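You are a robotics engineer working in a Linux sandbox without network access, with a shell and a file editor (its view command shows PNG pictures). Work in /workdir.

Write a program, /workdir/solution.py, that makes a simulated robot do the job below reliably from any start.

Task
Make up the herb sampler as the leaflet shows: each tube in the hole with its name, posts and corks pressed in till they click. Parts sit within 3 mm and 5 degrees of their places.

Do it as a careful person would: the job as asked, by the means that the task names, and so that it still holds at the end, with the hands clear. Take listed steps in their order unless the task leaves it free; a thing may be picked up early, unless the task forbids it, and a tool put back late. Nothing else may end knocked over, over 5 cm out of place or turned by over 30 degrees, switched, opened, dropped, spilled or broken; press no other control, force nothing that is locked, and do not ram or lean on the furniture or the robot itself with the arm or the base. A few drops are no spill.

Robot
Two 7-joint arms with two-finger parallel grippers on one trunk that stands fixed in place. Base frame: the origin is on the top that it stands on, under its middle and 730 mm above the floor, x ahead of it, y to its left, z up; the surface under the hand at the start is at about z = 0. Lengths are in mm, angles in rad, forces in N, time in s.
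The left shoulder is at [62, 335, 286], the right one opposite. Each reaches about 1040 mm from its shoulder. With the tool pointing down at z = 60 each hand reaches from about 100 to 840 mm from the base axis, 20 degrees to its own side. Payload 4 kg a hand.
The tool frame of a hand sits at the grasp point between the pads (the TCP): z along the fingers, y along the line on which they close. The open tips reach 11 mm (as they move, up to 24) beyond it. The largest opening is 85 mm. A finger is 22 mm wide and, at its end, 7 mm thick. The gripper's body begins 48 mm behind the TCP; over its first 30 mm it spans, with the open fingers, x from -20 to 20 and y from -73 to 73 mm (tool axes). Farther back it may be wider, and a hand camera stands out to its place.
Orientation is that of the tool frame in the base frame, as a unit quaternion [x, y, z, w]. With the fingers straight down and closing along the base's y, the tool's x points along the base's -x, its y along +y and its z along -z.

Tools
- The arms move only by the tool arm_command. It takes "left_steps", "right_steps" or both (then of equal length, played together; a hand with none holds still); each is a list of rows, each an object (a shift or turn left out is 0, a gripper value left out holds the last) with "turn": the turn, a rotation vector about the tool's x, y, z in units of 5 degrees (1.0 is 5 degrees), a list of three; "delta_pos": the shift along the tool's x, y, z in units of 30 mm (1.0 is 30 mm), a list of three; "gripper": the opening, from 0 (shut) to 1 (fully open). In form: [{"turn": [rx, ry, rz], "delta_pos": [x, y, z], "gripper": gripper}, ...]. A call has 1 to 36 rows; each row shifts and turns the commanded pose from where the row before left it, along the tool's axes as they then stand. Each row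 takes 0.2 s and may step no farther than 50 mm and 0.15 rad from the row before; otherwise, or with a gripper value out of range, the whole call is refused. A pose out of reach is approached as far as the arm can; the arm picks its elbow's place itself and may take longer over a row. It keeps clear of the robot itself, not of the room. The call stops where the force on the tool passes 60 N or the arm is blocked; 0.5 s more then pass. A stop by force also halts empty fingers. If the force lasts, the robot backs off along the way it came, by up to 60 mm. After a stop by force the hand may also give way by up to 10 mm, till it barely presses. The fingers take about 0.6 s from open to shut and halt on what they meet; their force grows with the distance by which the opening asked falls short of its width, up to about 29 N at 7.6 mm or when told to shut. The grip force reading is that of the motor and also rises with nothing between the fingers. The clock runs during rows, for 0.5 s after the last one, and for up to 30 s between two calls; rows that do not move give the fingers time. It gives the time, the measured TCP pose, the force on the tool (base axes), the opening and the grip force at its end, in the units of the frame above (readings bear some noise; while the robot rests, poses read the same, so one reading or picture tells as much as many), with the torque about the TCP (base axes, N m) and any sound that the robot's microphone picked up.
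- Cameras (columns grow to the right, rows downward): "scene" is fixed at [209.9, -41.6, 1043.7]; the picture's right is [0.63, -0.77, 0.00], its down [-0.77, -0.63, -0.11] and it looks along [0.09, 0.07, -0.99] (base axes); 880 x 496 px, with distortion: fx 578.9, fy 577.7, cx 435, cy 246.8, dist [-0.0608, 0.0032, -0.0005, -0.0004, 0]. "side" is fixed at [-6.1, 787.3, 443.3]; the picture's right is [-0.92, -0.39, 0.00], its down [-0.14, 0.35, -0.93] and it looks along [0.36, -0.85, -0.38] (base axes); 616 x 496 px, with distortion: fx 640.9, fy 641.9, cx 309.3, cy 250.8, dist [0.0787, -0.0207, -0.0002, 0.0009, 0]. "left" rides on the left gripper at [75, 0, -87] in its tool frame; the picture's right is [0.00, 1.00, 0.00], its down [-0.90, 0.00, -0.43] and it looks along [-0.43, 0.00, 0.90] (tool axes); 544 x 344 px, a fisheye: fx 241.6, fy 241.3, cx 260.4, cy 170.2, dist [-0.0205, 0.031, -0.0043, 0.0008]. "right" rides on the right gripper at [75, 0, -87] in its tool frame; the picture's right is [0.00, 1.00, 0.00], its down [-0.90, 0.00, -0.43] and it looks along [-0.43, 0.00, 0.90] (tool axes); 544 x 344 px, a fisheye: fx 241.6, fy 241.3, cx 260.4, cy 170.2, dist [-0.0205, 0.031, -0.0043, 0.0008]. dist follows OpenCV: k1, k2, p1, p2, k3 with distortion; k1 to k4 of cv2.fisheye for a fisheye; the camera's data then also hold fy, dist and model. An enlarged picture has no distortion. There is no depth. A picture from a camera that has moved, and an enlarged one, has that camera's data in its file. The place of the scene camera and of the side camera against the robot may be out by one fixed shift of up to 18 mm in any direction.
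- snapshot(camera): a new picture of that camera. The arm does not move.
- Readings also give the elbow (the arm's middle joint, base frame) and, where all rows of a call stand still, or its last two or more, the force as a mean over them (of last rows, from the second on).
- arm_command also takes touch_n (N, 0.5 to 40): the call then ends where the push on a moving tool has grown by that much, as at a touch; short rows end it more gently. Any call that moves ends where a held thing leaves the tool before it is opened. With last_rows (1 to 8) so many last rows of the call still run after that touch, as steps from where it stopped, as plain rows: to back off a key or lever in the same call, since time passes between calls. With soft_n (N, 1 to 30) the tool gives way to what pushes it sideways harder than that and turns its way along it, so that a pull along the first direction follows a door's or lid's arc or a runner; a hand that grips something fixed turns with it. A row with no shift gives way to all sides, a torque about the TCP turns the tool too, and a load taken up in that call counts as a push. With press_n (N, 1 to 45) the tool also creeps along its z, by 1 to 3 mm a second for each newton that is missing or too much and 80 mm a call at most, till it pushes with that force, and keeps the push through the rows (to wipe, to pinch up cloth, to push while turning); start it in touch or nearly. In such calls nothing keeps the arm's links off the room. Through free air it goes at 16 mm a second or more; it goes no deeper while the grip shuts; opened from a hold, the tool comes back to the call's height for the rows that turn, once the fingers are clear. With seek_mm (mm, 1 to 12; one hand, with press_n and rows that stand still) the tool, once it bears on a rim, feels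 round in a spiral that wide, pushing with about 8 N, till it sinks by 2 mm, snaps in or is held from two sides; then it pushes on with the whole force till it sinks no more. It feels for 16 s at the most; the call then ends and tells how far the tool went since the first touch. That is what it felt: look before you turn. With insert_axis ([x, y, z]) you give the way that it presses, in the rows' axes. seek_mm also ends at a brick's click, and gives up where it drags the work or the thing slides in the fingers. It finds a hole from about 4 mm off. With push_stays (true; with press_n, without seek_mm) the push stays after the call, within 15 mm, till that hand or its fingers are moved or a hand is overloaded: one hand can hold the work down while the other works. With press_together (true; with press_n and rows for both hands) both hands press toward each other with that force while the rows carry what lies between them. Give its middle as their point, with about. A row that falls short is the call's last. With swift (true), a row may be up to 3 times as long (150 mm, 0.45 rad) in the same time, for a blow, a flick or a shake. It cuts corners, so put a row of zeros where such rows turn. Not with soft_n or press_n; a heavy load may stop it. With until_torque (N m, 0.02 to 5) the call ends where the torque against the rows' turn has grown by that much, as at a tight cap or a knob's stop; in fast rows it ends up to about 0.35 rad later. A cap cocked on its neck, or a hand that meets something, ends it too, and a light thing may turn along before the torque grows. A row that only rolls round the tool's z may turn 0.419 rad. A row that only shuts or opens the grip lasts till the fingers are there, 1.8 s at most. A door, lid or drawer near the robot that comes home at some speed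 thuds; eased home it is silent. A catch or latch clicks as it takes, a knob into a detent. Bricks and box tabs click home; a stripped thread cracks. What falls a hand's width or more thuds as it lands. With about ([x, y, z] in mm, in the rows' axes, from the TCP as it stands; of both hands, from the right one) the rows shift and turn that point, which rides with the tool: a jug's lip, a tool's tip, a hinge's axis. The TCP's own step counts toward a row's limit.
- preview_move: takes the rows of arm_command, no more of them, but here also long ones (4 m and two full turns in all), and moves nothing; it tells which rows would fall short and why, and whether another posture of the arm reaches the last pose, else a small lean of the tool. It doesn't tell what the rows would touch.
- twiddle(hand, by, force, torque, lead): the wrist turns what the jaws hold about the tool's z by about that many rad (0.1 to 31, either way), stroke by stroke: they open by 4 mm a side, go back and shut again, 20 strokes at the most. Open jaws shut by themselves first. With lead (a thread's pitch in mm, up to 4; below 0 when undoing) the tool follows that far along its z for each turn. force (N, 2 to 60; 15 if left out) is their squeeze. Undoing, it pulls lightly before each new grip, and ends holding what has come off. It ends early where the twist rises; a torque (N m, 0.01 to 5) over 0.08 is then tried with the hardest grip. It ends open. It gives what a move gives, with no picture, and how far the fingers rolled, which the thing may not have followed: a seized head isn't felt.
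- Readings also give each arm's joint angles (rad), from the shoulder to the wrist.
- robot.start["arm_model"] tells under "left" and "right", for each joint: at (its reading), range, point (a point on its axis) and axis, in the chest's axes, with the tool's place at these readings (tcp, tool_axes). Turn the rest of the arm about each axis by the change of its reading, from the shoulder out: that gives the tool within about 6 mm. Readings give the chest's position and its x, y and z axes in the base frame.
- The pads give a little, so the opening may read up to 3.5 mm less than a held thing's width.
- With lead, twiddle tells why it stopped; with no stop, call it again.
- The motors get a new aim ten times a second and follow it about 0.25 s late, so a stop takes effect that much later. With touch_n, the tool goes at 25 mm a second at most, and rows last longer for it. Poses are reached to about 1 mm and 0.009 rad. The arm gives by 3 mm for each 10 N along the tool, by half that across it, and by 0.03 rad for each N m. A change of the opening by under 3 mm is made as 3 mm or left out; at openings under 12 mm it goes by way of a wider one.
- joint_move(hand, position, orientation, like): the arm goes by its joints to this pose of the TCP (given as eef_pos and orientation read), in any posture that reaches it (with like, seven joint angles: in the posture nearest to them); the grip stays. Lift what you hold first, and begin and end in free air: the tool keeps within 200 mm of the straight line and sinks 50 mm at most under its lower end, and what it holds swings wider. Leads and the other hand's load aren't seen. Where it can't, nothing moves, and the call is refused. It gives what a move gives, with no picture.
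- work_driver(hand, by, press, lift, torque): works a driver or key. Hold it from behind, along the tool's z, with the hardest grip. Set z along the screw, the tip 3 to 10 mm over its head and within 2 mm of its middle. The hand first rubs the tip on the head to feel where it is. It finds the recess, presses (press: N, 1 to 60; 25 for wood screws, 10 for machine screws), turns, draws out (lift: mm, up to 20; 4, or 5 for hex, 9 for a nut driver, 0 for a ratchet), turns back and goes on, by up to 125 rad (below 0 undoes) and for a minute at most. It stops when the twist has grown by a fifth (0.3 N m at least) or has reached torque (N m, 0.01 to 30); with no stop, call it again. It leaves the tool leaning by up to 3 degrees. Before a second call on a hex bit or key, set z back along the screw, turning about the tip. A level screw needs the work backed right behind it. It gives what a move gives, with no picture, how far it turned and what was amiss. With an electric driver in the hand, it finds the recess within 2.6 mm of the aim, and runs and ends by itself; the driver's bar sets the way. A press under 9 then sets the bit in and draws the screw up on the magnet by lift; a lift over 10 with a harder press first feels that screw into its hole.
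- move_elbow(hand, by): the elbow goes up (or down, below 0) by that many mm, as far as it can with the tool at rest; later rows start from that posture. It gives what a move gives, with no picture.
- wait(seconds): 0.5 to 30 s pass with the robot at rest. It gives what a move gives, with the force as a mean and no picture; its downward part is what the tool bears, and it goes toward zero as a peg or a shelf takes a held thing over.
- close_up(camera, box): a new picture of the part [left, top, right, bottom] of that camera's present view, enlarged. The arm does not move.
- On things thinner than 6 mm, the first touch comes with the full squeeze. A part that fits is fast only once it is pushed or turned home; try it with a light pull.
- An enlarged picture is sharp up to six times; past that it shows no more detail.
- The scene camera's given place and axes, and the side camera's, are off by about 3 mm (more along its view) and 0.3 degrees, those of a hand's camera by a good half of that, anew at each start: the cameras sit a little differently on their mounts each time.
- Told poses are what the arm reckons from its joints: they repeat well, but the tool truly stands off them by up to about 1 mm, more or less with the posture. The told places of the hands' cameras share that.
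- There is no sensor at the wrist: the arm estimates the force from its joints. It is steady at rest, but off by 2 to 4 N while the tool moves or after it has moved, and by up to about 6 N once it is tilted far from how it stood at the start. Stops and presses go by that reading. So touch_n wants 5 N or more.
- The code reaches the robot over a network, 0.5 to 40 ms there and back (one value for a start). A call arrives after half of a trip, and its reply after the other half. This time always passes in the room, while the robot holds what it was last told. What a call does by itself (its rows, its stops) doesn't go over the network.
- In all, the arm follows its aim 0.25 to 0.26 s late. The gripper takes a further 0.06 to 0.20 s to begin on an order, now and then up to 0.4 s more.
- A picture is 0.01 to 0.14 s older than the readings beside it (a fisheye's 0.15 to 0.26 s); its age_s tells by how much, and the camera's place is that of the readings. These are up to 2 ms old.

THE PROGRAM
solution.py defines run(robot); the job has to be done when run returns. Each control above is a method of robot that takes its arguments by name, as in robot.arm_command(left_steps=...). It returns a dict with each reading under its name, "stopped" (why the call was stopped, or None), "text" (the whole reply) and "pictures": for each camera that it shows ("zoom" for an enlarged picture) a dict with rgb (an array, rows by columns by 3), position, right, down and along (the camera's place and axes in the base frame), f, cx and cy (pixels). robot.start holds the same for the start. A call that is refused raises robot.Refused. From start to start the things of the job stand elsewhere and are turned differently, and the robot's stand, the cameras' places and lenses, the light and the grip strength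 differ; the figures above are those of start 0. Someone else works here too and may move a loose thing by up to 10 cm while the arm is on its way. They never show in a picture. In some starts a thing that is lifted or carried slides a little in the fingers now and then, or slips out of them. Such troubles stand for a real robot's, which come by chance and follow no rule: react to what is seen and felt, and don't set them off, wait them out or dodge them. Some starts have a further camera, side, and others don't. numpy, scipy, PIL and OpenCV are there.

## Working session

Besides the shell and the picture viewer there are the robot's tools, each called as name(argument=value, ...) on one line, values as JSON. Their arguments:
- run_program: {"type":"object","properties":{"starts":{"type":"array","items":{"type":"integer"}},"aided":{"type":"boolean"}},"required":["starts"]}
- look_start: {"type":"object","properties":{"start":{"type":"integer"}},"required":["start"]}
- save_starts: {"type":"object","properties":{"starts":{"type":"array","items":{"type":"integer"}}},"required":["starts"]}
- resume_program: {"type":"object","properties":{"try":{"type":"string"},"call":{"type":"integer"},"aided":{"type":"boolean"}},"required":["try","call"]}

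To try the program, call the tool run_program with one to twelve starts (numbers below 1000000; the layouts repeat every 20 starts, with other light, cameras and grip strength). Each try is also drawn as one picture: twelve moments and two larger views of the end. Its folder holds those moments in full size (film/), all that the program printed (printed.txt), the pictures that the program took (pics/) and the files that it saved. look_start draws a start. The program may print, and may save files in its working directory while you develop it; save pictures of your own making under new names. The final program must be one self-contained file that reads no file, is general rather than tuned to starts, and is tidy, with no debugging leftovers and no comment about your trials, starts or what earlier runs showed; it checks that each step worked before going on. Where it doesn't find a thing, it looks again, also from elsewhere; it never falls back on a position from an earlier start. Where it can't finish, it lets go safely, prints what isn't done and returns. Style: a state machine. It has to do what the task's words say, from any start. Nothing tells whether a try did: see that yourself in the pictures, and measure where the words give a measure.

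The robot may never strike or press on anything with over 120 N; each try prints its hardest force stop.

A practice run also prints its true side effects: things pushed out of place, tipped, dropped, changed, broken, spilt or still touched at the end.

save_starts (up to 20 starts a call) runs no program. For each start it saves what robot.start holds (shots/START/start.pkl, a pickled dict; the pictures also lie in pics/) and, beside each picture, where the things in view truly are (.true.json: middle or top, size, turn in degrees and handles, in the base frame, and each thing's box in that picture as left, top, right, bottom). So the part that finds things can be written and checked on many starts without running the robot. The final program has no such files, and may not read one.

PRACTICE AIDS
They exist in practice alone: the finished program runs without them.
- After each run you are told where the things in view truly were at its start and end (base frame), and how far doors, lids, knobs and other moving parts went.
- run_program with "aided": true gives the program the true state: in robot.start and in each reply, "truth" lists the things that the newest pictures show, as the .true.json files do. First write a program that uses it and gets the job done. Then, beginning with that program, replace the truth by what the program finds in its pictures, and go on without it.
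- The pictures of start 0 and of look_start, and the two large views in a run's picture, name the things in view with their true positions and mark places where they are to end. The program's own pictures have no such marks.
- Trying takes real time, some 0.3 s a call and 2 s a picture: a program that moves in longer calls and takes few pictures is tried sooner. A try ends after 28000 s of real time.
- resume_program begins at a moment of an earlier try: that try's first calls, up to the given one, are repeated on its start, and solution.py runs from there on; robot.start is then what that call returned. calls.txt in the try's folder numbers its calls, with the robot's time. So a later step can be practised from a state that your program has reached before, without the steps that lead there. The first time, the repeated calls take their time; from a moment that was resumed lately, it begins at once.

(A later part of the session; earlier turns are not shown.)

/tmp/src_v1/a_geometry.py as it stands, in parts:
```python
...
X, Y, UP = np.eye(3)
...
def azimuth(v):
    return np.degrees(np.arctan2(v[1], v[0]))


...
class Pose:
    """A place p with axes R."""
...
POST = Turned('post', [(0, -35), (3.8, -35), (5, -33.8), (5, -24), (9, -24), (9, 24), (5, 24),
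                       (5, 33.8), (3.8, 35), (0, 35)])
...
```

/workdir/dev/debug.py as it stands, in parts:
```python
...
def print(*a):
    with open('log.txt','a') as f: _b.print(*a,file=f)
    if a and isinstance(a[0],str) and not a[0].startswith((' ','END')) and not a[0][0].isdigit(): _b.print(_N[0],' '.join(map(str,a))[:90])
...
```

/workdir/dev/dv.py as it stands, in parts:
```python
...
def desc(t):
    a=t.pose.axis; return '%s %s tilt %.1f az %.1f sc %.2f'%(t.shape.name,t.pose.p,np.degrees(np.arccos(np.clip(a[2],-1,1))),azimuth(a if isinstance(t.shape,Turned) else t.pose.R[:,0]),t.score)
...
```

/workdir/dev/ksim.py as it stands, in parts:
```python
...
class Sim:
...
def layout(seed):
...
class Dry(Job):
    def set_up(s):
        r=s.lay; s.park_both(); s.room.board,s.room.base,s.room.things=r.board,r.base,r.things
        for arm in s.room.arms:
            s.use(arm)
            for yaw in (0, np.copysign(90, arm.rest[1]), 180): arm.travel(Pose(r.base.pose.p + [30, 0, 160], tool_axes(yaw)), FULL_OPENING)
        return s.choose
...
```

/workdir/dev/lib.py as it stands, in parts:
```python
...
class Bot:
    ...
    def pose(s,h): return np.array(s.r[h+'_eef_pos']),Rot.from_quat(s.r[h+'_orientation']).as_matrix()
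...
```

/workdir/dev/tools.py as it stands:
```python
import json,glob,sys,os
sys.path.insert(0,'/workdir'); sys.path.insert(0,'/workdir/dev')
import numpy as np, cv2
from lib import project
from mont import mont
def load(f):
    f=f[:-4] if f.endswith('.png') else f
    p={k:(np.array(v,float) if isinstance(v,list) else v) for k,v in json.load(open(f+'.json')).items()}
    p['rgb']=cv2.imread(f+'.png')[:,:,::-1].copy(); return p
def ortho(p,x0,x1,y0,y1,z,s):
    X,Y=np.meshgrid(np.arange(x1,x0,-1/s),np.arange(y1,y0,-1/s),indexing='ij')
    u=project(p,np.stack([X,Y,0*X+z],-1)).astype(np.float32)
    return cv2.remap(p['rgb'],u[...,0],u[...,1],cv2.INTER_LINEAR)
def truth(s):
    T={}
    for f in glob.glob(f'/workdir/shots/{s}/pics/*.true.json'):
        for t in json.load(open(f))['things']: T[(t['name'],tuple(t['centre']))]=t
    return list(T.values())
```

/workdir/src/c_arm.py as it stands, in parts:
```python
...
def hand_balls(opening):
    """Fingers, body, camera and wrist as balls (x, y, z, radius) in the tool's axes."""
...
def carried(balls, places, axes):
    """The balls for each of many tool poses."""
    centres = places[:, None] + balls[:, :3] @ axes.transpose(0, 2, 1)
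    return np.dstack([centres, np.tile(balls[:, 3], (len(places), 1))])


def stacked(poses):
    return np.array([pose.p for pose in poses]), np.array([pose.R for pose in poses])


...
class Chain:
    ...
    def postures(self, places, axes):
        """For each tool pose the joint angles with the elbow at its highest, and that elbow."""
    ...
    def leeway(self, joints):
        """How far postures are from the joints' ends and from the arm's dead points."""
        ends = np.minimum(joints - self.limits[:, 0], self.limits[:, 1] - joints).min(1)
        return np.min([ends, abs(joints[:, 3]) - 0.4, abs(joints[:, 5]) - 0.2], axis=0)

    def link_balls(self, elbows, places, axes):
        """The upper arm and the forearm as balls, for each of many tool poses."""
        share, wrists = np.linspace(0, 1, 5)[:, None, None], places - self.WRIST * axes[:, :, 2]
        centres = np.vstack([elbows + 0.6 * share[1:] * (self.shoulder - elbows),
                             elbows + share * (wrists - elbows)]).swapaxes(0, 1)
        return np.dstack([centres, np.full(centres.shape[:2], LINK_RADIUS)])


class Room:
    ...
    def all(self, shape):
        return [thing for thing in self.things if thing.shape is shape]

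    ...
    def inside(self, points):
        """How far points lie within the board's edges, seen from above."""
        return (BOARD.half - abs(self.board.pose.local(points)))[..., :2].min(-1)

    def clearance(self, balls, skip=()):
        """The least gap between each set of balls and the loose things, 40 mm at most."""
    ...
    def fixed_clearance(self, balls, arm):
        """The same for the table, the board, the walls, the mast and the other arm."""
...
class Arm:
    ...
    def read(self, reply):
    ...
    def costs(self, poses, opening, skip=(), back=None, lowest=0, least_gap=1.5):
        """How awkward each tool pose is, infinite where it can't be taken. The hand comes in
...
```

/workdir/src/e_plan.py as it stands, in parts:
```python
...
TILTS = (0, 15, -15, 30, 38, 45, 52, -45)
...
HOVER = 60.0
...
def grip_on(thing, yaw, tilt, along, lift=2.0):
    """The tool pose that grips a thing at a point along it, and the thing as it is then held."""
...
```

```bash
cd /workdir && n=$(grep -n 'plan.*tube' runs/032_start116/log.txt | head -1 | cut -d: -f1); sed -n "$n,\$p" runs/032_start116/log.txt | cut -c1-150 | head -230
```

```text
    plan 1.1 left [282.6 238.5 117. ] (-210,-15) open 39 tube [279.9 240.1  67.5] tilt 0.0 az 0 sc 0.54 herb 0
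862 t882 c163 APPROACH
    seen tube [280.9 239.4  67.4] tilt 0.0 az 0 sc 0.62 moved [ 1.  -0.7 -0.1] [ 16.  53. 105. 165.  72.]
    plan 1.0 left [283.6 237.8 116.9] (-210,-15) open 39 tube [280.9 239.4  67.4] tilt 0.0 az 0 sc 0.54 herb 0
870 t893 c164 GRASP
       F [-1.6, 0.2, -1.8]
    feel 10N from [ 6.81 -3.23 30.9 ] to [ 0.41 -0.73 -0.3 ] 
877 t900 c164 CARRY
    placing 0.3 seat 0 [222.1 120.6 127.2] (-240,-15)
    load w24.9 [-1.4   0.21  1.69] [ 0.2 -0.6 -0. ] sc 0.48 
883 t905 c164 INSERT
    rack [ 0.53 -0.67  0.  ] 0.14 deg sc 0.87
       F [-1.3, 0.9, -0.1]
    feel 8N from [ 0.   -0.46 80.97] to [ 0.1  -1.16 15.47] TOUCH
890 t916 c164 CHOOSE
890 t916 c164 CARRY
    placing 0.2 seat 0 [223.8 119.1 128.5] (-240,-14)
    load w24.9 [-0.23  0.14  0.1 ] [-0.1 -0.1  0. ] sc 0.50 
895 t919 c164 INSERT
    rack [ 0.57 -0.84  0.  ] 0.02 deg sc 0.85
       F [0.0, 1.1, -0.3]
    feel 8N from [ 0.32 -0.09 81.52] to [0.12 0.01 4.72] TOUCH
903 t932 c164 CHOOSE
    plan 1.2 left [282.8 299.2 117. ] (-195,-15) open 39 tube [279.8 300.   67.5] tilt 0.0 az 0 sc 0.57 herb 2
903 t932 c166 APPROACH
    seen tube [280.7 299.3  67.3] tilt 0.0 az 0 sc 0.63 moved [ 0.9 -0.8 -0.2] [117.  49.   4.  93.  29.]
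    plan 1.1 left [283.7 298.5 116.9] (-195,-15) open 39 tube [280.7 299.3  67.3] tilt 0.0 az 0 sc 0.57 herb 2
909 t938 c166 GRASP
       F [0.3, 0.1, -0.8]
    feel 10N from [ 7.32 -2.18 30.44] to [ 0.32 -1.08  0.34] 
916 t945 c166 CARRY
    placing 0.2 seat 2 [223.5  35.9 127.8] (-225,-15)
    load w24.9 [-0.61 -0.17  0.87] [ 0.7 -0.5 -0.2] sc 0.54 
922 t951 c166 INSERT
    rack [0.92 0.05 0.  ] 0.08 deg sc 0.86
       F [-1.9, 0.0, -0.4]
    feel 8N from [-0.23 -0.95 80.83] to [ 1.27  0.55 15.33] TOUCH
929 t962 c167 CHOOSE
929 t962 c167 CARRY
    placing 0.1 seat 2 [224.2  35.2 128.6] (-240,-15)
    load w24.9 [-0.49  0.12  0.26] [-0.3 -0.3  0.1] sc 0.51 
934 t965 c167 INSERT
    rack [ 0.26 -0.13  0.  ] 0.01 deg sc 0.83
       F [-0.8, 0.7, -2.9]
    feel 8N from [-0.22  0.18 81.09] to [-0.32 -0.92 15.69] TOUCH
       F [-0.5, 0.4, -1.4]
    feel 8N from [ 0.38 -0.22 80.29] to [-0.32 -0.72 15.59] TOUCH
       F [0.4, 0.5, -0.1]
    feel 8N from [ 0.18  0.38 80.99] to [ 0.38 -1.22  5.19] TOUCH
950 t997 c167 CHOOSE
    plan 2.4 left [212.6 238.2 117. ] (-210,-15) open 39 tube [209.9 239.7  67.5] tilt 0.0 az 0 sc 0.64 herb 4
950 t997 c168 APPROACH
    seen tube [210.7 239.   67.4] tilt 0.0 az 0 sc 0.67 moved [ 0.7 -0.7 -0.1] [ 84.  16.  37. 126.   4.]
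    plan 2.3 left [213.3 237.4 116.9] (-210,-15) open 39 tube [210.7 239.   67.4] tilt 0.0 az 0 sc 0.64 herb 4
955 t1001 c169 GRASP
       F [0.5, 0.2, -1.2]
    feel 10N from [ 6.75 -4.54 31.03] to [0.15 0.66 0.13] 
961 t1007 c169 CARRY
    placing 0.3 seat 4 [223.3 -43.6 127.6] (-136,-15)
    load w24.9 [-1.17  1.01  0.44] [ 0.1 -0.7 -0. ] sc 0.56 
967 t1013 c169 INSERT
    rack [ 1.45 -1.18  0.  ] 0.13 deg sc 0.81
       F [-0.2, 0.1, 1.2]
    feel 8N from [ 0.36 -0.2  81.49] to [ 0.76 -0.4   5.79] TOUCH
975 t1026 c169 CHOOSE
    plan 5.0 left [211.1 293.9 115.8] (-75,30) open 39 tube [209.6 299.7  67.5] tilt 0.0 az 0 sc 0.57 herb 3
975 t1026 c170 APPROACH
    seen tube [210.6 299.1  68.1] tilt 0.0 az 0 sc 0.65 moved [ 1.  -0.6  0.6] [112.  43.   9.  99.  24.]
    plan 4.0 left [213.6 298.3 126.6] (-195,-15) open 39 tube [210.6 299.1  68.1] tilt 0.0 az 0 sc 0.57 herb 3
980 t1031 c170 APPROACH
    seen tube [211.  299.3  67.6] tilt 0.0 az 0 sc 0.63 moved [ 0.4  0.2 -0.4] [167. 124.  72.  18. 105.]
    plan 4.0 left [214.  298.5 126.1] (-195,-15) open 39 tube [211.  299.3  67.6] tilt 0.0 az 0 sc 0.57 herb 3
988 t1041 c171 GRASP
       F [-0.3, -0.8, -1.7]
    feel 10N from [ 7.68 -2.11 30.66] to [ 0.38  0.09 -0.04] 
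995 t1048 c171 CARRY
    placing 0.6 seat 3 [222.4  -7.9 136.5] (75,-15)
    load w25.3 [-1.57 -0.21  1.19] [ 0.1 -1.  -0. ] sc 0.51 
1007 t1060 c171 INSERT
    rack [-0.32  0.06  0.  ] 0.05 deg sc 0.77
       F [-0.4, 1.5, -0.6]
    feel 8N from [-0.28 -0.47 80.5 ] to [-0.18  1.03  5.5 ] TOUCH
1015 t1074 c171 CHOOSE
    plan 4.7 left [213.7 355.5 124.8] (-45,30) open 39 tube [209.5 359.7  67.5] tilt 0.0 az 0 sc 0.67 herb 1
1015 t1074 c171 APPROACH
    seen tube [211.1 359.6  68.2] tilt 0.0 az 0 sc 0.70 moved [ 1.6 -0.1  0.7] [ 78.  10.  43. 132.   9.]
    plan 3.8 left [214.1 360.4 126.8] (-165,-15) open 39 tube [211.1 359.6  68.2] tilt 0.0 az 0 sc 0.67 herb 1
1021 t1085 c172 APPROACH
    seen tube [211.3 359.6  67.8] tilt 0.0 az 0 sc 0.65 moved [ 0.2 -0.  -0.5] [ 69.   1.  52. 141.  18.]
    plan 3.6 left [214.3 360.4 126.3] (-165,-15) open 39 tube [211.3 359.6  67.8] tilt 0.0 az 0 sc 0.67 herb 1
1029 t1094 c172 GRASP
       F [-0.4, -1.0, -0.7]
    feel 10N from [ 8.15  1.61 30.62] to [0.75 0.41 0.02] 
1036 t1101 c172 CARRY
    placing 0.3 seat 1 [224.5  75.4 136.5] (-255,-15)
    load w25.3 [-0.74  0.06  1.23] [ 0.2 -0.9 -0. ] sc 0.60 
1048 t1114 c173 INSERT
    rack [-0.13 -0.2   0.  ] 0.22 deg sc 0.75
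       F [-1.2, 2.0, -0.7]
    feel 8N from [-0.39  0.48 81.21] to [-0.29 -1.12  5.41] TOUCH
1056 t1127 c173 CHOOSE
1056 t1127 c173 INSPECT
    seat 0 rail ('0.80', True, False, array([0., 0., 0.]))
    seat 0 tube ('0.68', True, 0, array([0., 0., 0.]))
    seat 1 tube ('0.73', True, 1, array([0., 0., 0.]))
    seat 2 tube ('0.66', True, 2, array([0., 0., 0.]))
    seat 3 tube ('0.67', True, 3, array([0., 0., 0.]))
    seat 4 tube ('0.72', True, 4, array([0., 0., 0.]))
1073 t1138 c173 CHOOSE
    plan 0.6 right [ 376.3 -203.9   45.4] (-150,-15) open 42 cork [ 372.3 -206.2   23. ] tilt 0.0 az 0 sc 0.83 herb None
1073 t1138 c174 APPROACH
    seen cork [ 370.2 -205.8   22.6] tilt 0.0 az 0 sc 0.66 moved [-2.1  0.4 -0.4] 
    plan 0.5 right [ 374.2 -203.5   45. ] (-150,-15) open 42 cork [ 370.2 -205.8   22.6] tilt 0.0 az 0 sc 0.83 herb None
1081 t1150 c176 GRASP
       F [-1.1, 3.3, -1.0]
    feel 10N from [ 6.53  4.   30.37] to [0.13 0.5  0.17] 
1089 t1158 c176 CARRY
    placing 0.3 seat 4 [225.4 -42.9 159.1] (-120,-15)
    load w27.9 [-0.94 -0.33  1.26] [ 0.1 -0.5 -0. ] sc 0.63 
1094 t1162 c176 INSERT
    rack [-0.69  0.34  0.  ] 0.42 deg sc 0.73
    mouth [0.25 1.24 0.01] sc 0.73
       F [0.2, 1.7, -0.3]
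    feel 8N from [-0.25  0.55 22.35] to [ 0.15  0.55 16.25] TOUCH
1103 t1170 c176 CHOOSE
1103 t1170 c176 CARRY
    placing 0.2 seat 4 [226.1 -41.8 160.1] (-120,-14)
    load w27.9 [-0.35  0.4  -0.04] [-0. -0.  0.] sc 0.63 
1108 t1173 c176 INSERT
    rack [ 0.19 -0.38  0.  ] 0.02 deg sc 0.73
    mouth [ 0.2   1.18 -0.08] sc 0.73
       F [-2.2, 0.1, 1.4]
    feel 8N from [ 0.66 -0.18 22.26] to [ 0.56 -0.18 16.16] TOUCH
       F [-1.2, 1.7, 0.0]
    feel 8N from [-0.04  0.02 22.36] to [ 0.36  0.52 16.36] TOUCH
       F [-1.5, 0.9, 1.9]
    feel 8N from [ 0.06 -0.28 22.66] to [-0.14  0.92 16.16] TOUCH
       F [-0.9, -1.5, 1.4]
    feel 8N from [-0.34  0.02 22.96] to [-0.34  0.32 16.16] TOUCH
       F [-1.7, -0.1, 0.7]
    feel 8N from [-0.64  0.02 22.86] to [-0.44  0.62  5.76] TOUCH
1134 t1202 c177 CHOOSE
1134 t1202 c177 PRESS
       heard: snap
       F [0.0, 2.7, 3.0]
    feel 26N from [-0.41  0.22 22.51] to [-0.01  0.42 13.01] TOUCH
1140 t1209 c177 CHOOSE
    plan 0.8 right [ 346.1 -315.7   45.4] (-180,-15) open 42 cork [ 341.5 -315.7   23. ] tilt 0.0 az 0 sc 0.75 herb None
1140 t1209 c177 APPROACH
    seen cork [ 339.  -315.3   23. ] tilt 0.0 az 0 sc 0.60 moved [-2.5  0.4  0. ] 
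    plan 0.8 right [ 343.6 -315.3   45.4] (-180,-15) open 42 cork [ 339.  -315.3   23. ] tilt 0.0 az 0 sc 0.75 herb None
1145 t1214 c179 GRASP
       F [-2.2, 2.1, 0.1]
    feel 10N from [ 8.63 -0.72 30.76] to [-0.47  0.68  0.06] 
1154 t1225 c179 CARRY
    placing 0.4 seat 2 [225.2  33.3 159. ] (-240,-15)
    load w27.9 [-0.94  0.18  1.57] [ 0.6 -1.4 -0.1] sc 0.62 
1160 t1230 c179 INSERT
    rack [0.29 1.46 0.  ] 0.15 deg sc 0.72
    mouth [ 0.03 -1.18 -0.1 ] sc 0.67
       F [0.1, 0.1, -0.1]
    feel 8N from [ 1.05  0.27 22.84] to [0.85 0.77 6.24] TOUCH
1170 t1241 c179 CHOOSE
1170 t1241 c179 PRESS
       heard: snap
       F [0.0, 0.8, 1.4]
    feel 26N from [-0.12 -0.63 22.41] to [ 0.48  0.77 13.21] TOUCH
1176 t1249 c180 CHOOSE
    plan 9.3 right [ 427.2 -257.1   32.5] (-171,-15) open 42 cork [ 417.8 -258.5   13.4] tilt 68.0 az 9 sc 0.54 herb None
1176 t1249 c180 APPROACH
    seen cork [ 415.2 -257.8   13.8] tilt 68.0 az 8 sc 0.66 moved [-2.7  0.7  0.4] 
    plan 8.8 right [ 424.6 -256.5   32.9] (-172,-15) open 42 cork [ 415.2 -257.8   13.8] tilt 68.0 az 8 sc 0.54 herb None
1181 t1255 c182 GRASP
       F [-1.3, 2.3, 1.0]
    feel 10N from [ 7.52  1.45 30.91] to [0.02 0.35 0.11] 
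1187 t1262 c182 CARRY
    placing 1.7 seat None [328.1 147.3  39. ] (-60,53)
      STOP stopped in row 16 (right hand): the held thing left the tool; the commanded pose is now the measured one
carry: a cork slipped out of the fingers
1189 t1266 c182 RECOVER
1191 t1268 c182 SURVEY
    cork [ 220. -283.   23.] tilt 0.0 az 0 sc 0.69 
    cork [361.  52.  23.] tilt 0.0 az 0 sc 0.65 
    cork [ 416.4 -130.4   13.4] tilt 68.0 az -9 sc 0.54 
1210 t1274 c189 CALIBRATE
    fix [  0.24   3.69 -10.18] [array([-1.06,  1.6 , -0.71]), array([-3.02,  1.58,  2.28])] base [225.7  37.4  21. ] tilt 0.0 az -90 sc 0.93 board [28
1210 t1274 c189 CHOOSE
    plan 0.6 left [365.6  52.   45.4] (-180,-15) open 42 cork [361.  52.  23.] tilt 0.0 az 0 sc 0.65 herb None
1210 t1274 c190 APPROACH
    seen cork [363.7  53.1  22.6] tilt 180.0 az -0 sc 0.70 moved [ 2.7  1.  -0.4] 
    plan 19.1 left [369.1  62.5  37.1] (60,38) open 42 cork [363.7  53.1  22.6] tilt 180.0 az -0 sc 0.65 herb None
1215 t1288 c194 APPROACH
    seen cork [363.4  54.1  22.5] tilt 180.0 az -0 sc 0.63 moved [-0.3  1.1 -0.1] 
    plan 18.9 left [368.8  63.6  37. ] (60,38) open 42 cork [363.4  54.1  22.5] tilt 180.0 az -0 sc 0.65 herb None
1225 t1303 c198 GRASP
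       F [0.2, -0.9, -0.1]
    feel 10N from [10.26 17.3  24.71] to [-0.34 -0.6   0.81] 
1232 t1314 c198 CARRY
    placing 4.2 seat None [378.6 143.1  34.2] (-120,-52)
    load w27.5 [ 1.42  0.42 -0.59] [0.  0.3 0. ] sc 0.69 
1243 t1329 c198 SET_DOWN
       F [-0.5, -1.8, 0.6]
    feel 7N from [-0.08 -0.18 13.14] to [ 0.72 -0.78  0.14] 
1247 t1335 c198 CHOOSE
    plan 9.0 left [ 221.2 -278.5   45.4] (-105,-15) open 42 cork [ 220. -283.   23.] tilt 0.0 az 0 sc 0.69 herb None
1247 t1335 c199 APPROACH
    seen cork [ 218.7 -282.    22.7] tilt 0.0 az 0 sc 0.63 moved [-1.3  1.  -0.3] 
    plan 8.7 left [ 219.9 -277.5   45.1] (-105,-15) open 42 cork [ 218.7 -282.    22.7] tilt 0.0 az 0 sc 0.69 herb None
1255 t1343 c201 GRASP
       F [-0.1, -0.1, -0.8]
    feel 10N from [ 2.34  8.34 31.77] to [-0.66 -0.76 -0.73] 
1261 t1351 c201 CARRY
    placing 0.4 seat 3 [227.5  -1.5 158.2] (-120,-15)
    load w27.5 [-1.71  0.68  1.66] [ 0.2 -0.5 -0. ] sc 0.66 
1266 t1356 c201 INSERT
    rack [-1.19  0.1   0.  ] 0.47 deg sc 0.71
    mouth [ 0.26  0.54 -0.16] sc 0.67
       F [-0.1, -0.3, -0.4]
    feel 8N from [ 0.15  0.28 21.85] to [ 0.65 -0.32 16.45] TOUCH
1275 t1364 c201 CHOOSE
1275 t1364 c201 CARRY
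    placing 0.5 seat 1 [227.   74.3 159.4] (-256,-14)
    load w27.5 [ 0.07 -0.54 -0.11] [ 0.1 -0.2 -0. ] sc 0.60 
1281 t1371 c202 INSERT
    rack [-0.97  0.23  0.  ] 0.07 deg sc 0.74
    mouth [-0.02 -1.67 -0.1 ] sc 0.66
       F [0.7, 0.3, -0.5]
    feel 8N from [-0.09  0.11 21.56] to [ 0.01 -0.79 16.26] TOUCH
       F [0.4, 0.8, -1.0]
    feel 8N from [-0.09 -0.29 21.56] to [ 0.11 -0.49 16.36] TOUCH
```

```bash
cd /workdir && sed -n '1,110p' runs/032_start116/log.txt | cut -c1-150 | grep -v '^       F'; tail -45 /tmp/kbig.txt | grep -v 'troubles 0 aside [0-7] ' | cut -c1-100
```

```text
0 t0 c0 SET_UP
    rail [341.2  36.4  16. ] tilt 0.0 az -90 sc 0.94 
    tube [209.3 356.   67.5] tilt 0.0 az 0 sc 0.67 [ 71.   1.  53. 139.  21.]
    tube [209.7 236.   67.5] tilt 0.0 az 0 sc 0.64 [ 86.  16.  39. 125.   7.]
    tube [279.5 296.3  67.5] tilt 0.0 az 0 sc 0.57 [120.  50.   4.  90.  28.]
    tube [209.4 296.   67.5] tilt 0.0 az 0 sc 0.57 [168. 122.  68.  18. 100.]
    tube [279.7 236.4  67.5] tilt 0.0 az 0 sc 0.54 [ 16.  54. 108. 165.  77.]
    cork [ 372.1 -209.9   23. ] tilt 0.0 az 0 sc 0.83 
    post [ 288.8 -262.2   19. ] tilt 90.0 az -15 sc 0.76 
    cork [ 341.3 -319.4   23. ] tilt 0.0 az 0 sc 0.75 
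    cork [ 219.6 -286.6   23. ] tilt 0.0 az 0 sc 0.71 
    post [ 334.9 -122.5   19. ] tilt 90.0 az -147 sc 0.68 
    cork [ 417.6 -262.2   13.4] tilt 68.0 az 9 sc 0.54 
    cork [ 416.2 -133.9   13.4] tilt 68.0 az -9 sc 0.52 
23 t10 c14 CALIBRATE
    fix [  0.24   3.69 -10.18] [array([-1.06,  1.6 , -0.71]), array([-3.02,  1.58,  2.28])] base [219.8  40.   21. ] tilt 0.0 az -90 sc 0.93 board [28
63 t65 c15 CHOOSE
    plan 9.6 left [ 340.1 -115.5   37.9] (33,38) open 32 post [ 335.1 -118.8   19. ] tilt 90.0 az -147 sc 0.68 herb None
63 t65 c16 APPROACH
    seen post [ 333.6 -118.1   18.3] tilt 90.0 az -147 sc 0.79 moved [-1.5  0.7 -0.7] 
    plan 10.7 left [ 338.7 -114.9   37.2] (33,38) open 25 post [ 333.6 -118.1   18.3] tilt 90.0 az -147 sc 0.68 herb None
73 t84 c17 GRASP
    feel 10N from [15.83 10.39 24.74] to [0.03 0.49 0.14] 
79 t90 c17 CARRY
    placing 2.5 seat 0 [229.1 141.6  62.3] (-240,-52)
    load w17.6 [1.42 0.35 2.19] [-0.   0.9  0. ] sc 0.67 
87 t99 c17 INSERT
    rack [ 0.25 -0.57  0.  ] 0.19 deg sc 0.91
    feel 10N from [ 0.01  0.71 21.1 ] to [0.41 0.11 8.3 ] TOUCH
95 t108 c17 CHOOSE
95 t108 c17 PRESS
       heard: snap
    feel 24N from [-0.34  0.48 21.11] to [ 0.06 -0.42 13.81] TOUCH
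103 t117 c17 CHOOSE
    plan 20.8 right [ 298.9 -261.1   38.2] (-15,15) open 32 post [ 289.  -258.5   19. ] tilt 90.0 az -15 sc 0.76 herb None
103 t117 c19 APPROACH
    seen post [ 286.9 -257.6   18.9] tilt 90.0 az -15 sc 0.79 moved [-2.1  0.9 -0.1] 
    plan 20.3 right [ 296.8 -260.2   38.2] (-15,15) open 32 post [ 286.9 -257.6   18.9] tilt 90.0 az -15 sc 0.76 herb None
117 t138 c21 GRASP
    feel 10N from [ 8.32 -2.76 30.12] to [0.12 0.54 0.42] 
123 t145 c21 CARRY
    placing 4.2 seat None [ 300.6 -265.4   38.6] (-30,15)
    load w17.6 [ 0.43  0.33 -0.63] [-0.1  0.4  0.3] sc 0.65 
128 t148 c21 SET_DOWN
    feel 7N from [-0.21  0.54 12.64] to [ 0.69 -0.16  0.94] 
132 t153 c21 CHOOSE
    plan 19.4 right [ 300.6 -265.4   38.2] (-30,15) open 32 post [ 291.8 -260.3   19. ] tilt 90.0 az -30 sc 0.65 herb None
132 t153 c23 APPROACH
    seen post [ 292.7 -260.5   19. ] tilt 90.0 az -30 sc 0.80 moved [ 1.  -0.2 -0. ] 
    plan 19.5 right [ 301.6 -265.6   38.2] (-30,15) open 32 post [ 292.7 -260.5   19. ] tilt 90.0 az -30 sc 0.65 herb None
137 t158 c25 GRASP
    feel 10N from [ 7.33 -4.06 30.31] to [0.63 0.34 0.21] 
143 t165 c25 CARRY
    placing 4.2 seat None [ 301.  -265.6   38.4] (-30,15)
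    load w17.6 [ 0.17  0.36 -0.43] [-0.   0.3  0.2] sc 0.65 
148 t168 c25 SET_DOWN
    feel 7N from [-0.46  0.38 12.69] to [0.14 0.48 0.89] 
152 t173 c25 CHOOSE
    plan 19.5 right [ 300.6 -265.4   38.2] (-30,15) open 32 post [ 291.8 -260.3   19. ] tilt 90.0 az -30 sc 0.65 herb None
152 t173 c27 APPROACH
    seen post [ 292.1 -259.9   19. ] tilt 90.0 az -30 sc 0.81 moved [ 0.3  0.4 -0. ] 
    plan 19.5 right [ 300.9 -264.9   38.2] (-30,15) open 32 post [ 292.1 -259.9   19. ] tilt 90.0 az -30 sc 0.65 herb None
157 t177 c28 GRASP
    feel 10N from [ 6.87 -4.36 31.57] to [-0.43 -0.06 -0.73] 
163 t185 c28 CARRY
    placing 4.2 seat None [ 300.3 -265.2   37.5] (-30,15)
    load w17.6 [ 0.57 -0.    0.08] [-0.  -0.3  0.1] sc 0.62 
168 t188 c29 SET_DOWN
    feel 7N from [-0.59  0.05 12.12] to [ 0.21 -0.25  0.42] 
172 t193 c29 CHOOSE
    plan 19.5 right [ 300.6 -265.4   38.2] (-30,15) open 32 post [ 291.8 -260.3   19. ] tilt 90.0 az -30 sc 0.62 herb None
172 t193 c31 APPROACH
    seen post [ 292.3 -260.5   19. ] tilt 90.0 az -30 sc 0.82 moved [ 0.5 -0.2  0. ] 
    plan 19.5 right [ 301.1 -265.6   38.3] (-30,15) open 32 post [ 292.3 -260.5   19. ] tilt 90.0 az -30 sc 0.62 herb None
177 t197 c32 GRASP
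    feel 10N from [ 7.46 -4.52 30.41] to [-0.14  0.68 -0.09] 
183 t204 c32 CARRY
    placing 4.2 seat None [ 300.2 -265.2   38.1] (-30,15)
    load w17.6 [ 0.18  0.27 -0.62] [ 0.  -0.4 -0.1] sc 0.65 
188 t207 c33 SET_DOWN
    feel 7N from [-0.07 -0.01 12.46] to [0.63 0.19 1.16] 
192 t212 c33 CHOOSE
    plan 19.5 right [ 300.6 -265.4   38.2] (-30,15) open 32 post [ 291.8 -260.3   19. ] tilt 90.0 az -30 sc 0.65 herb None
192 t212 c35 APPROACH
    seen post [ 292.3 -260.1   18.8] tilt 90.0 az -30 sc 0.82 moved [ 0.6  0.3 -0.2] 
    plan 19.5 right [ 301.2 -265.1   38.1] (-30,15) open 32 post [ 292.3 -260.1   18.8] tilt 90.0 az -30 sc 0.65 herb None
197 t217 c37 GRASP
    feel 10N from [ 6.82 -3.97 30.34] to [-0.08  0.33  0.34] 
203 t225 c37 CARRY
    placing 4.2 seat None [ 300.5 -265.3   38.5] (-30,15)
    load w17.6 [ 0.15  0.28 -0.39] [ 0.   0.2 -0.1] sc 0.65 
208 t227 c38 SET_DOWN
    feel 7N from [-0.74 -0.01 11.97] to [ 0.56 -0.41  0.07] 
212 t232 c38 CHOOSE
    plan 19.5 right [ 300.6 -265.4   38.2] (-30,15) open 32 post [ 291.8 -260.3   19. ] tilt 90.0 az -30 sc 0.65 herb None
212 t232 c40 APPROACH
    seen post [ 292.7 -261.2   18.9] tilt 90.0 az -30 sc 0.83 moved [ 0.9 -0.9 -0.1] 
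choose: there is no way to grasp a post
choose: there is no way to grasp a post
choose: there is no way to grasp a post
choose: there is no way to grasp a post
choose: there is no way to grasp a post
choose: there is no way to grasp a post
choose: there is no way to grasp a post
choose: there is no way to grasp a post
Not done: 1 of 2 posts not in place.
Not done: 1 of 1 rails not in place.
Not done: 5 of 5 tubes not in place.
Not done: 5 of 5 corks not in place.
== 52 troubles 8 aside 2 jm 1 t 163 cpu 14 maxcost 20 worst 40 left [374. 420. 300.] [55.  0.] [ 86.
== 72 troubles 0 aside 9 jm 1 t 695 cpu 54 maxcost 20 worst 33 right [ 440. -142.   79.] [-240.  -45
== 77 troubles 0 aside 11 jm 3 t 745 cpu 63 maxcost 21 worst 13 left [ 288. -152.  147.] [-219.   38
```

```bash
cd /workdir && ls runs/032_start116 | grep -v -E '^(v|d)[0-9]'; ls runs/032_start116/film; cat dev/rp.py; cat dev/dv.py | head -60
```

```text
arms.txt
calls.txt
film
film.png
log.txt
pics
printed.txt
solution.py
00_0s.png
01_50s.png
02_101s.png
03_163s.png
04_252s.png
05_389s.png
06_593s.png
07_732s.png
08_902s.png
09_1112s.png
10_1341s.png
11_1585s.png
exec(open('/workdir/dev/dv.py').read())
SH={s.name:s for s in(BOARD,BASE,RAIL,LEAFLET,POST,CORK,TUBE,CUP,RING)}
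def th(d): return d and Thing(SH[d['shape']],Pose(d['p'],d['R']),d['score'],d['hues'],d['herb'],d['top_known'],d['seat'],d['done'])
class D:
    def __init__(s,f):
        s.f=f.split('runs/')[-1]; s.d=d=pickle.load(open(f,'rb')); s.tool=Pose(*d['tool']); s._v=None
        s.room=Room(); s.room.things=[th(t) for t in d['things']]; s.room.board=th(d['board']); s.room.base=s.room.things[0]
        s.result=th(d.get('result')); s.pal={}
        for n,(w,l) in d['pal'].items(): p=Palette.__new__(Palette); p.wood,p.labels=w,l; s.pal[n]=p
    @property
    def view(s):
        if s._v is None:
            p=dict(s.d['picture']); p['rgb']=cv2.imdecode(p['rgb'],1); s._v=View(p,Pose(),s.d['blockers']); s._v.pose=Pose(*s.d['pose'])
        return s._v
def dumps(runs,tag):
    for f in sorted(glob.glob(f'/workdir/runs/{runs}/d*_{tag}.pkl')): yield D(f)
import sys,glob,time,json,os,pickle
sys.path.insert(0,'/workdir'); sys.path.insert(0,'/workdir/dev')
from tools import load,truth,mont
for f in sorted(glob.glob('/workdir/src/[a-z]_*.py')): exec(compile(open(f).read(),f,'exec'))
np.set_printoptions(precision=2,suppress=True,linewidth=200)
def overlay(view,things,s=1,crop=None,step=1.5,blockers=NO_BALLS,col=(255,0,0),im=None):
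    if im is None: im=cv2.resize(view.rgb[:,:,::-1],None,fx=s,fy=s,interpolation=cv2.INTER_CUBIC)
    for t in things:
        P,T,w=t.outline(view.pose.p,step); ok=view.shows(P,blockers)
        for u,ww in zip((view.project(P[ok])+.5)*s-.5,w[ok]): cv2.circle(im,(int(u[0]*16),int(u[1]*16)),12,col if ww>.6 else (0,160,0),-1,cv2.LINE_AA,4)
    if crop:
        u=view.project(things[0].pose.p)*s; r=crop/view.pixel(things[0].pose.p)*s
        im=cv2.getRectSubPix(im,(int(2*r),int(2*r)),(float(u[0]),float(u[1])))
    return im
def desc(t):
    a=t.pose.axis; return '%s %s tilt %.1f az %.1f sc %.2f'%(t.shape.name,t.pose.p,np.degrees(np.arccos(np.clip(a[2],-1,1))),azimuth(a if isinstance(t.shape,Turned) else t.pose.R[:,0]),t.score)
def from_truth(t):
    n=t['name']; c=np.array(t['centre'],float); yaw=t['yaw']
    if 'board' in n: return Thing(BOARD,Pose([*c[:2],5],leaning(90)))
    if 'base' in n: return Thing(BASE,Pose(c,leaning(yaw)))
    if 'rail' in n: return Thing(RAIL,Pose(c,leaning(yaw)))
    if 'leaflet' in n: return Thing(LEAFLET,Pose(c-26*heading(yaw+90),leaning(yaw+90,-62)@leaning(90)))
    if 'tube' in n: return Thing(TUBE,Pose([*c[:2],67.5]))
    if 'post' in n: return Thing(POST,Pose(c,leaning(yaw+90,90)))
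    if 'cork' in n: return Thing(CORK,Pose(c,leaning(yaw-90,t['tilt'])))
def data(d):
    D=pickle.load(open(f'/workdir/runs/{d}/data.pkl','rb')); D['things']=[from_truth(t) for t in D['truth']]; return D
def hview(l,err=Pose()):
    T=Pose(*l['tool']); b=carried(hand_balls(l['opening']),*stacked([T]))[0]
    return View(l['picture'],T@err@T.inverse(),b[norm(b[:,:3]-l['picture']['position'])>45])
I3=np.eye(3)
def calib(D,hand,n=3):
    base=[t for t in D['things'] if t.shape is BASE][0]; T=[];S=[]
    for l in [l for l in D['looks'] if l['tag']=='cal' and l['hand']==hand][:n]:
        v=hview(l); t=fit([v],base,freedoms(4*I3,.3*I3),8); T.append(Pose(*l['tool'])); S.append(t.pose)
    return mount_error(T,S)
def resid(v,t,reach=1.0,step=.7):
    P,T,w=t.outline(v.pose.p,step); ok=v.shows(P); P,T,w=P[ok],T[ok],w[ok]; px=v.pixel(t.pose.p)
    n,o,s=v.edges_near(P,T,reach/px); k=np.argmax(s*np.exp(-(o*px/reach)**2),1); i=np.arange(len(P))
    J=np.stack([((v.project(P+.01*a)-v.project(P))*n).sum(1)*100 for a in t.pose.R.T],1)
    return t.pose.local(P),J,o[i,k],s[i,k]
class FakeRobot:
    def __init__(s,D): s.D=D; s.start={}
    def snapshot(s,camera): return {'pictures':{'scene':s.D['scene']}}
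    def close_up(s,camera,box):
        H,W=s.D['scene']['rgb'].shape[:2]
        k=(int((box[0]+box[2])/2//(W/4)),int((box[1]+box[3])/2//(H/4)))
        return {'pictures':{'zoom':s.D['tiles'].get(k) or next(iter(s.D['tiles'].values()))}}
def sdata(d):
    D=pickle.load(open(f'/workdir/runs/{d}/data.pkl','rb')); names=[t['name'] for t in D['truth']]
    D['truth']+= [t for t in D['truth0'] if t['name'] not in names]
    D['things']=[from_truth(t) for t in D['truth']]; return D
RUNS=sorted(os.path.basename(p) for p in glob.glob('/workdir/runs/017_*'))
```

```bash
cd /workdir && python3 dev/ksim.py 52 53 v 2>&1 | cut -c1-170 | head -30; cat > /tmp/s52.py <<'E'
import sys; sys.argv=['x','0','0']
exec(open('/workdir/dev/ksim.py').read().split('for seed in (range')[0])
r,_=layout(52)
for t in r.things: print(desc(t), 'in %.0f'%r.inside(t.pose.p))
print(desc(r.board))
E
python3 /tmp/s52.py
```

```text
  grasp 3.8 right post [ 358. -276.   38.] [88. 38.]
  grasp 19.7 left post [286.  54.  67.] [-195.  -45.]
  grasp 2.8 left post [500. 237.  27.] [-90. -45.]
  grasp 8.9 right cork [ 295. -303.   45.] [-180.  -15.]
choose: there is no way to grasp a post
choose: there is no way to grasp a post
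choose: there is no way to grasp a post
choose: there is no way to grasp a post
choose: there is no way to grasp a post
choose: there is no way to grasp a post
choose: there is no way to grasp a post
choose: there is no way to grasp a post
Not done: 1 of 2 posts not in place.
Not done: 1 of 1 rails not in place.
Not done: 5 of 5 tubes not in place.
Not done: 5 of 5 corks not in place.
== 52 troubles 8 aside 2 jm 1 t 163 cpu 14 maxcost 20 worst 40 left [374. 420. 300.] [55.  0.] [ 86. 338. 706.]
base [270. -60.  21.] tilt 0.0 az -90.0 sc 0.00 in 60
rail [390. -60.  16.] tilt 0.0 az -90.0 sc 0.00 in 60
tube [330.  140.   67.5] tilt 0.0 az 0.0 sc 0.00 in 120
tube [260.  260.   67.5] tilt 0.0 az 0.0 sc 0.00 in 40
tube [330.  200.   67.5] tilt 0.0 az 0.0 sc 0.00 in 100
tube [260.  200.   67.5] tilt 0.0 az 0.0 sc 0.00 in 50
tube [260.  140.   67.5] tilt 0.0 az 0.0 sc 0.00 in 50
post [ 357.73 -291.78   19.  ] tilt 90.0 az 87.8 sc 0.00 in 92
post [ 256.26 -393.78   19.  ] tilt 90.0 az -81.6 sc 0.00 in 26
cork [ 474.37 -421.41   13.  ] tilt 0.0 az 0.0 sc 0.00 in -24
cork [ 231.08 -274.63   23.  ] tilt 0.0 az 0.0 sc 0.00 in 21
cork [ 375.07 -395.25   23.  ] tilt 0.0 az 0.0 sc 0.00 in 25
cork [ 290.88 -303.33   23.  ] tilt 0.0 az 0.0 sc 0.00 in 81
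cork [ 334.58 -381.23   23.  ] tilt 0.0 az 0.0 sc 0.00 in 39
leaflet [ 576.02 -118.09  133.  ] tilt 62.0 az 88.0 sc 0.00 in -126
cup [330. 140.  24.] tilt 0.0 az 0.0 sc 0.00 in 120
cup [330. 200.  24.] tilt 0.0 az 0.0 sc 0.00 in 100
cup [260. 140.  24.] tilt 0.0 az 0.0 sc 0.00 in 50
cup [260. 200.  24.] tilt 0.0 az 0.0 sc 0.00 in 50
cup [260. 260.  24.] tilt 0.0 az 0.0 sc 0.00 in 40
ring [ 400. -260.   15.] tilt 0.0 az 0.0 sc 0.00 in 50
ring [ 400. -320.   15.] tilt 0.0 az 0.0 sc 0.00 in 50
board [330. -60.   5.] tilt 0.0 az 90.0 sc 0.00
```

View /workdir/runs/032_start116/film.png

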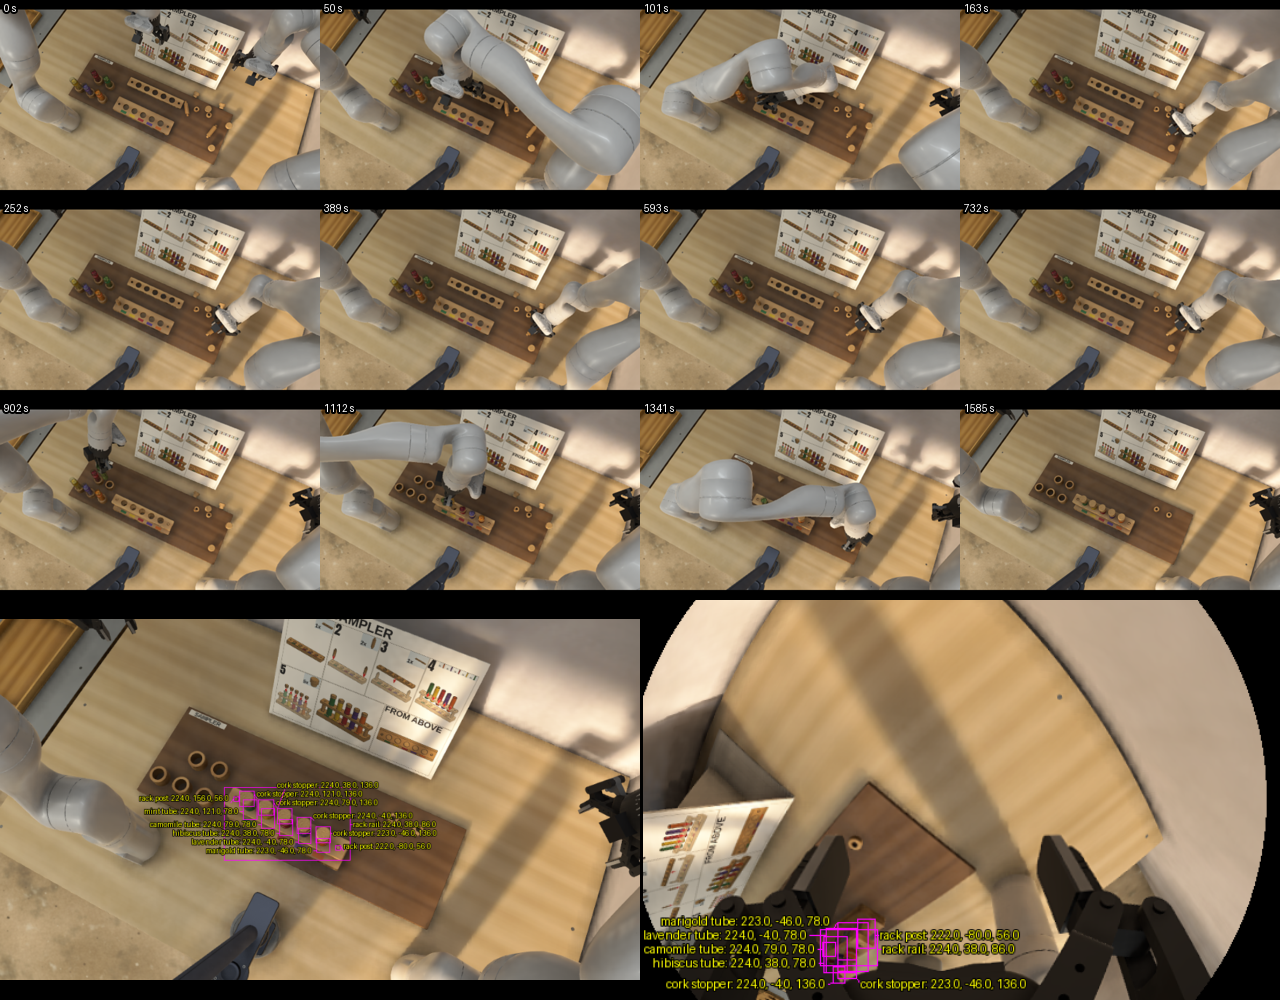

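```bash
cd /workdir && pkill -f ksim.py; cat > /tmp/s52.py <<'E'
import sys; sys.argv=['x','0','0']
exec(open('/workdir/dev/ksim.py').read().split('for seed in (range')[0])
R=Sim(S); J=R.job=Dry(R); J.lay,J.rng=layout(52); J.click=False; J.aside=0; J.costs=[]
J.set_up(); room=J.room
t=room.all(POST)[1]
for arm in room.arms:
  for yaw in (azimuth(t.pose.axis),azimuth(t.pose.axis)+180):
    for tilt in TILTS:
        tool,load=grip_on(t,yaw,tilt,6)
        q,e=arm.chain.postures(*stacked([tool,tool@Pose(-60*UP)]))
        L=arm.chain.link_balls(e[:1],*stacked([tool])); H=carried(hand_balls(32),*stacked([tool]))
        print(arm.name,round(yaw),tilt,arm.costs([tool],32,[t],HOVER),q[0].round(2),arm.chain.leeway(q).round(2),room.fixed_clearance(L,arm).round(),room.clearance(H,[t]).round())
print(room.arms[1].chain.limits)
E
python3 /tmp/s52.py
```

```text
left -82 0 [inf] [ 1.31  1.49 -0.    0.   -0.    1.65 -3.02] [-0.4 -0.4] [-37.] [29.]
left -82 15 [inf] [ 1.32  1.51 -0.    0.    0.03  1.89 -3.03] [-0.4 -0.4] [-60.] [32.]
left -82 -15 [inf] [ 1.29  1.14 -0.    0.83 -0.04  0.91 -2.99] [0.07 0.07] [24.] [30.]
left -82 30 [inf] [ 1.33  1.55 -0.    0.    0.06  2.11 -3.03] [-0.4 -0.4] [-33.] [35.]
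left -82 38 [inf] [ 1.33  1.57 -0.    0.    0.07  2.23 -3.02] [-0.4 -0.4] [-27.] [36.]
left -82 45 [inf] [ 1.33  1.6  -0.    0.    0.09  2.32 -3.02] [-0.4 -0.4] [-14.] [37.]
left -82 52 [inf] [ 1.34  1.63 -0.    0.    0.1   2.42 -3.01] [-0.4  -0.41] [5.] [37.]
left -82 -45 [inf] [ 1.26  0.99 -0.    1.56 -2.56  0.22 -0.45] [0.02 0.04] [122.] [-13.]
left 98 0 [inf] [ 1.31  1.49 -0.    0.    0.    1.65  0.12] [-0.4 -0.4] [-30.] [29.]
left 98 15 [inf] [ 1.29  1.11 -0.    0.91 -0.05  0.86  0.16] [0.51 0.56] [33.] [32.]
left 98 -15 [inf] [ 1.32  1.51 -0.    0.    0.03  1.89  0.11] [-0.4 -0.4] [-60.] [30.]
left 98 30 [inf] [ 1.27  0.98 -0.    1.33 -0.24  0.32  0.37] [0.12 0.15] [78.] [34.]
left 98 38 [inf] [ 1.26  0.97 -0.    1.49 -1.29  0.1   1.42] [-0.1  -0.09] [104.] [30.]
left 98 45 [inf] [ 1.25  0.98 -0.    1.6  -2.62  0.25  2.76] [0.05 0.07] [124.] [25.]
left 98 52 [inf] [ 1.24  1.01 -0.    1.69 -2.83  0.48  2.97] [0.08 0.06] [125.] [19.]
left 98 -45 [inf] [ 1.33  1.6  -0.    0.    0.09  2.32  0.13] [-0.4 -0.4] [-15.] [30.]
right -82 0 [inf] [-0.34  0.48  0.    2.61 -0.    0.05  2.06] [-0.15 -0.01] [256.] [29.]
right -82 15 [inf] [-0.63  0.53  0.    2.46 -0.52  0.38  2.86] [0.07 0.15] [177.] [32.]
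right -82 -15 [inf] [ 0.07  0.52 -0.    2.7   1.91  0.28 -0.28] [-0.17 -0.09] [247.] [30.]
right -82 30 [inf] [-0.81  0.67  0.    2.29 -0.48  0.68  2.97] [0.08 0.19] [99.] [35.]
right -82 38 [inf] [-0.87  0.76  0.    2.19 -0.45  0.83  3.  ] [0.05 0.14] [62.] [36.]
right -82 45 [inf] [-0.91  0.85  0.    2.1  -0.44  0.96  3.02] [0.03 0.1 ] [32.] [37.]
right -82 52 [inf] [-0.94  0.94  0.    2.01 -0.43  1.08  3.04] [0.01 0.08] [6.] [37.]
right -82 -45 [inf] [ 0.77  0.88 -0.    2.57  1.27  0.65 -0.42] [-0.04  0.04] [166.] [-13.]
right 98 0 [inf] [-0.29  0.48  0.    2.63  0.    0.04 -1.14] [-0.16 -0.02] [256.] [29.]
right 98 15 [inf] [ 0.14  0.52 -0.    2.7   1.86  0.27  2.85] [-0.17 -0.09] [247.] [32.]
right 98 -15 [inf] [-0.6   0.53  0.    2.49 -0.58  0.36 -0.26] [0.04 0.13] [189.] [30.]
right 98 30 [inf] [ 0.54  0.67 -0.    2.67  1.53  0.48  2.74] [-0.14 -0.06] [217.] [34.]
right 98 38 [inf] [ 0.7   0.77 -0.    2.61  1.34  0.57  2.75] [-0.08 -0.02] [192.] [30.]
right 98 45 [inf] [ 0.81  0.87 -0.    2.55  1.18  0.64  2.78] [-0.02 -0.08] [166.] [25.]
right 98 52 [inf] [ 0.89  0.96 -0.    2.48  1.05  0.73  2.81] [ 0.05 -0.04] [136.] [19.]
right 98 -45 [inf] [-0.9   0.84  0.    2.13 -0.46  0.93 -0.1 ] [0.4  0.52] [44.] [30.]
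[[-3.05  3.05]
 [-2.2   2.2 ]
 [-3.05  3.05]
 [ 0.03  2.53]
 [-3.05  3.05]
 [-2.04  2.04]
 [-3.05  3.05]]
```

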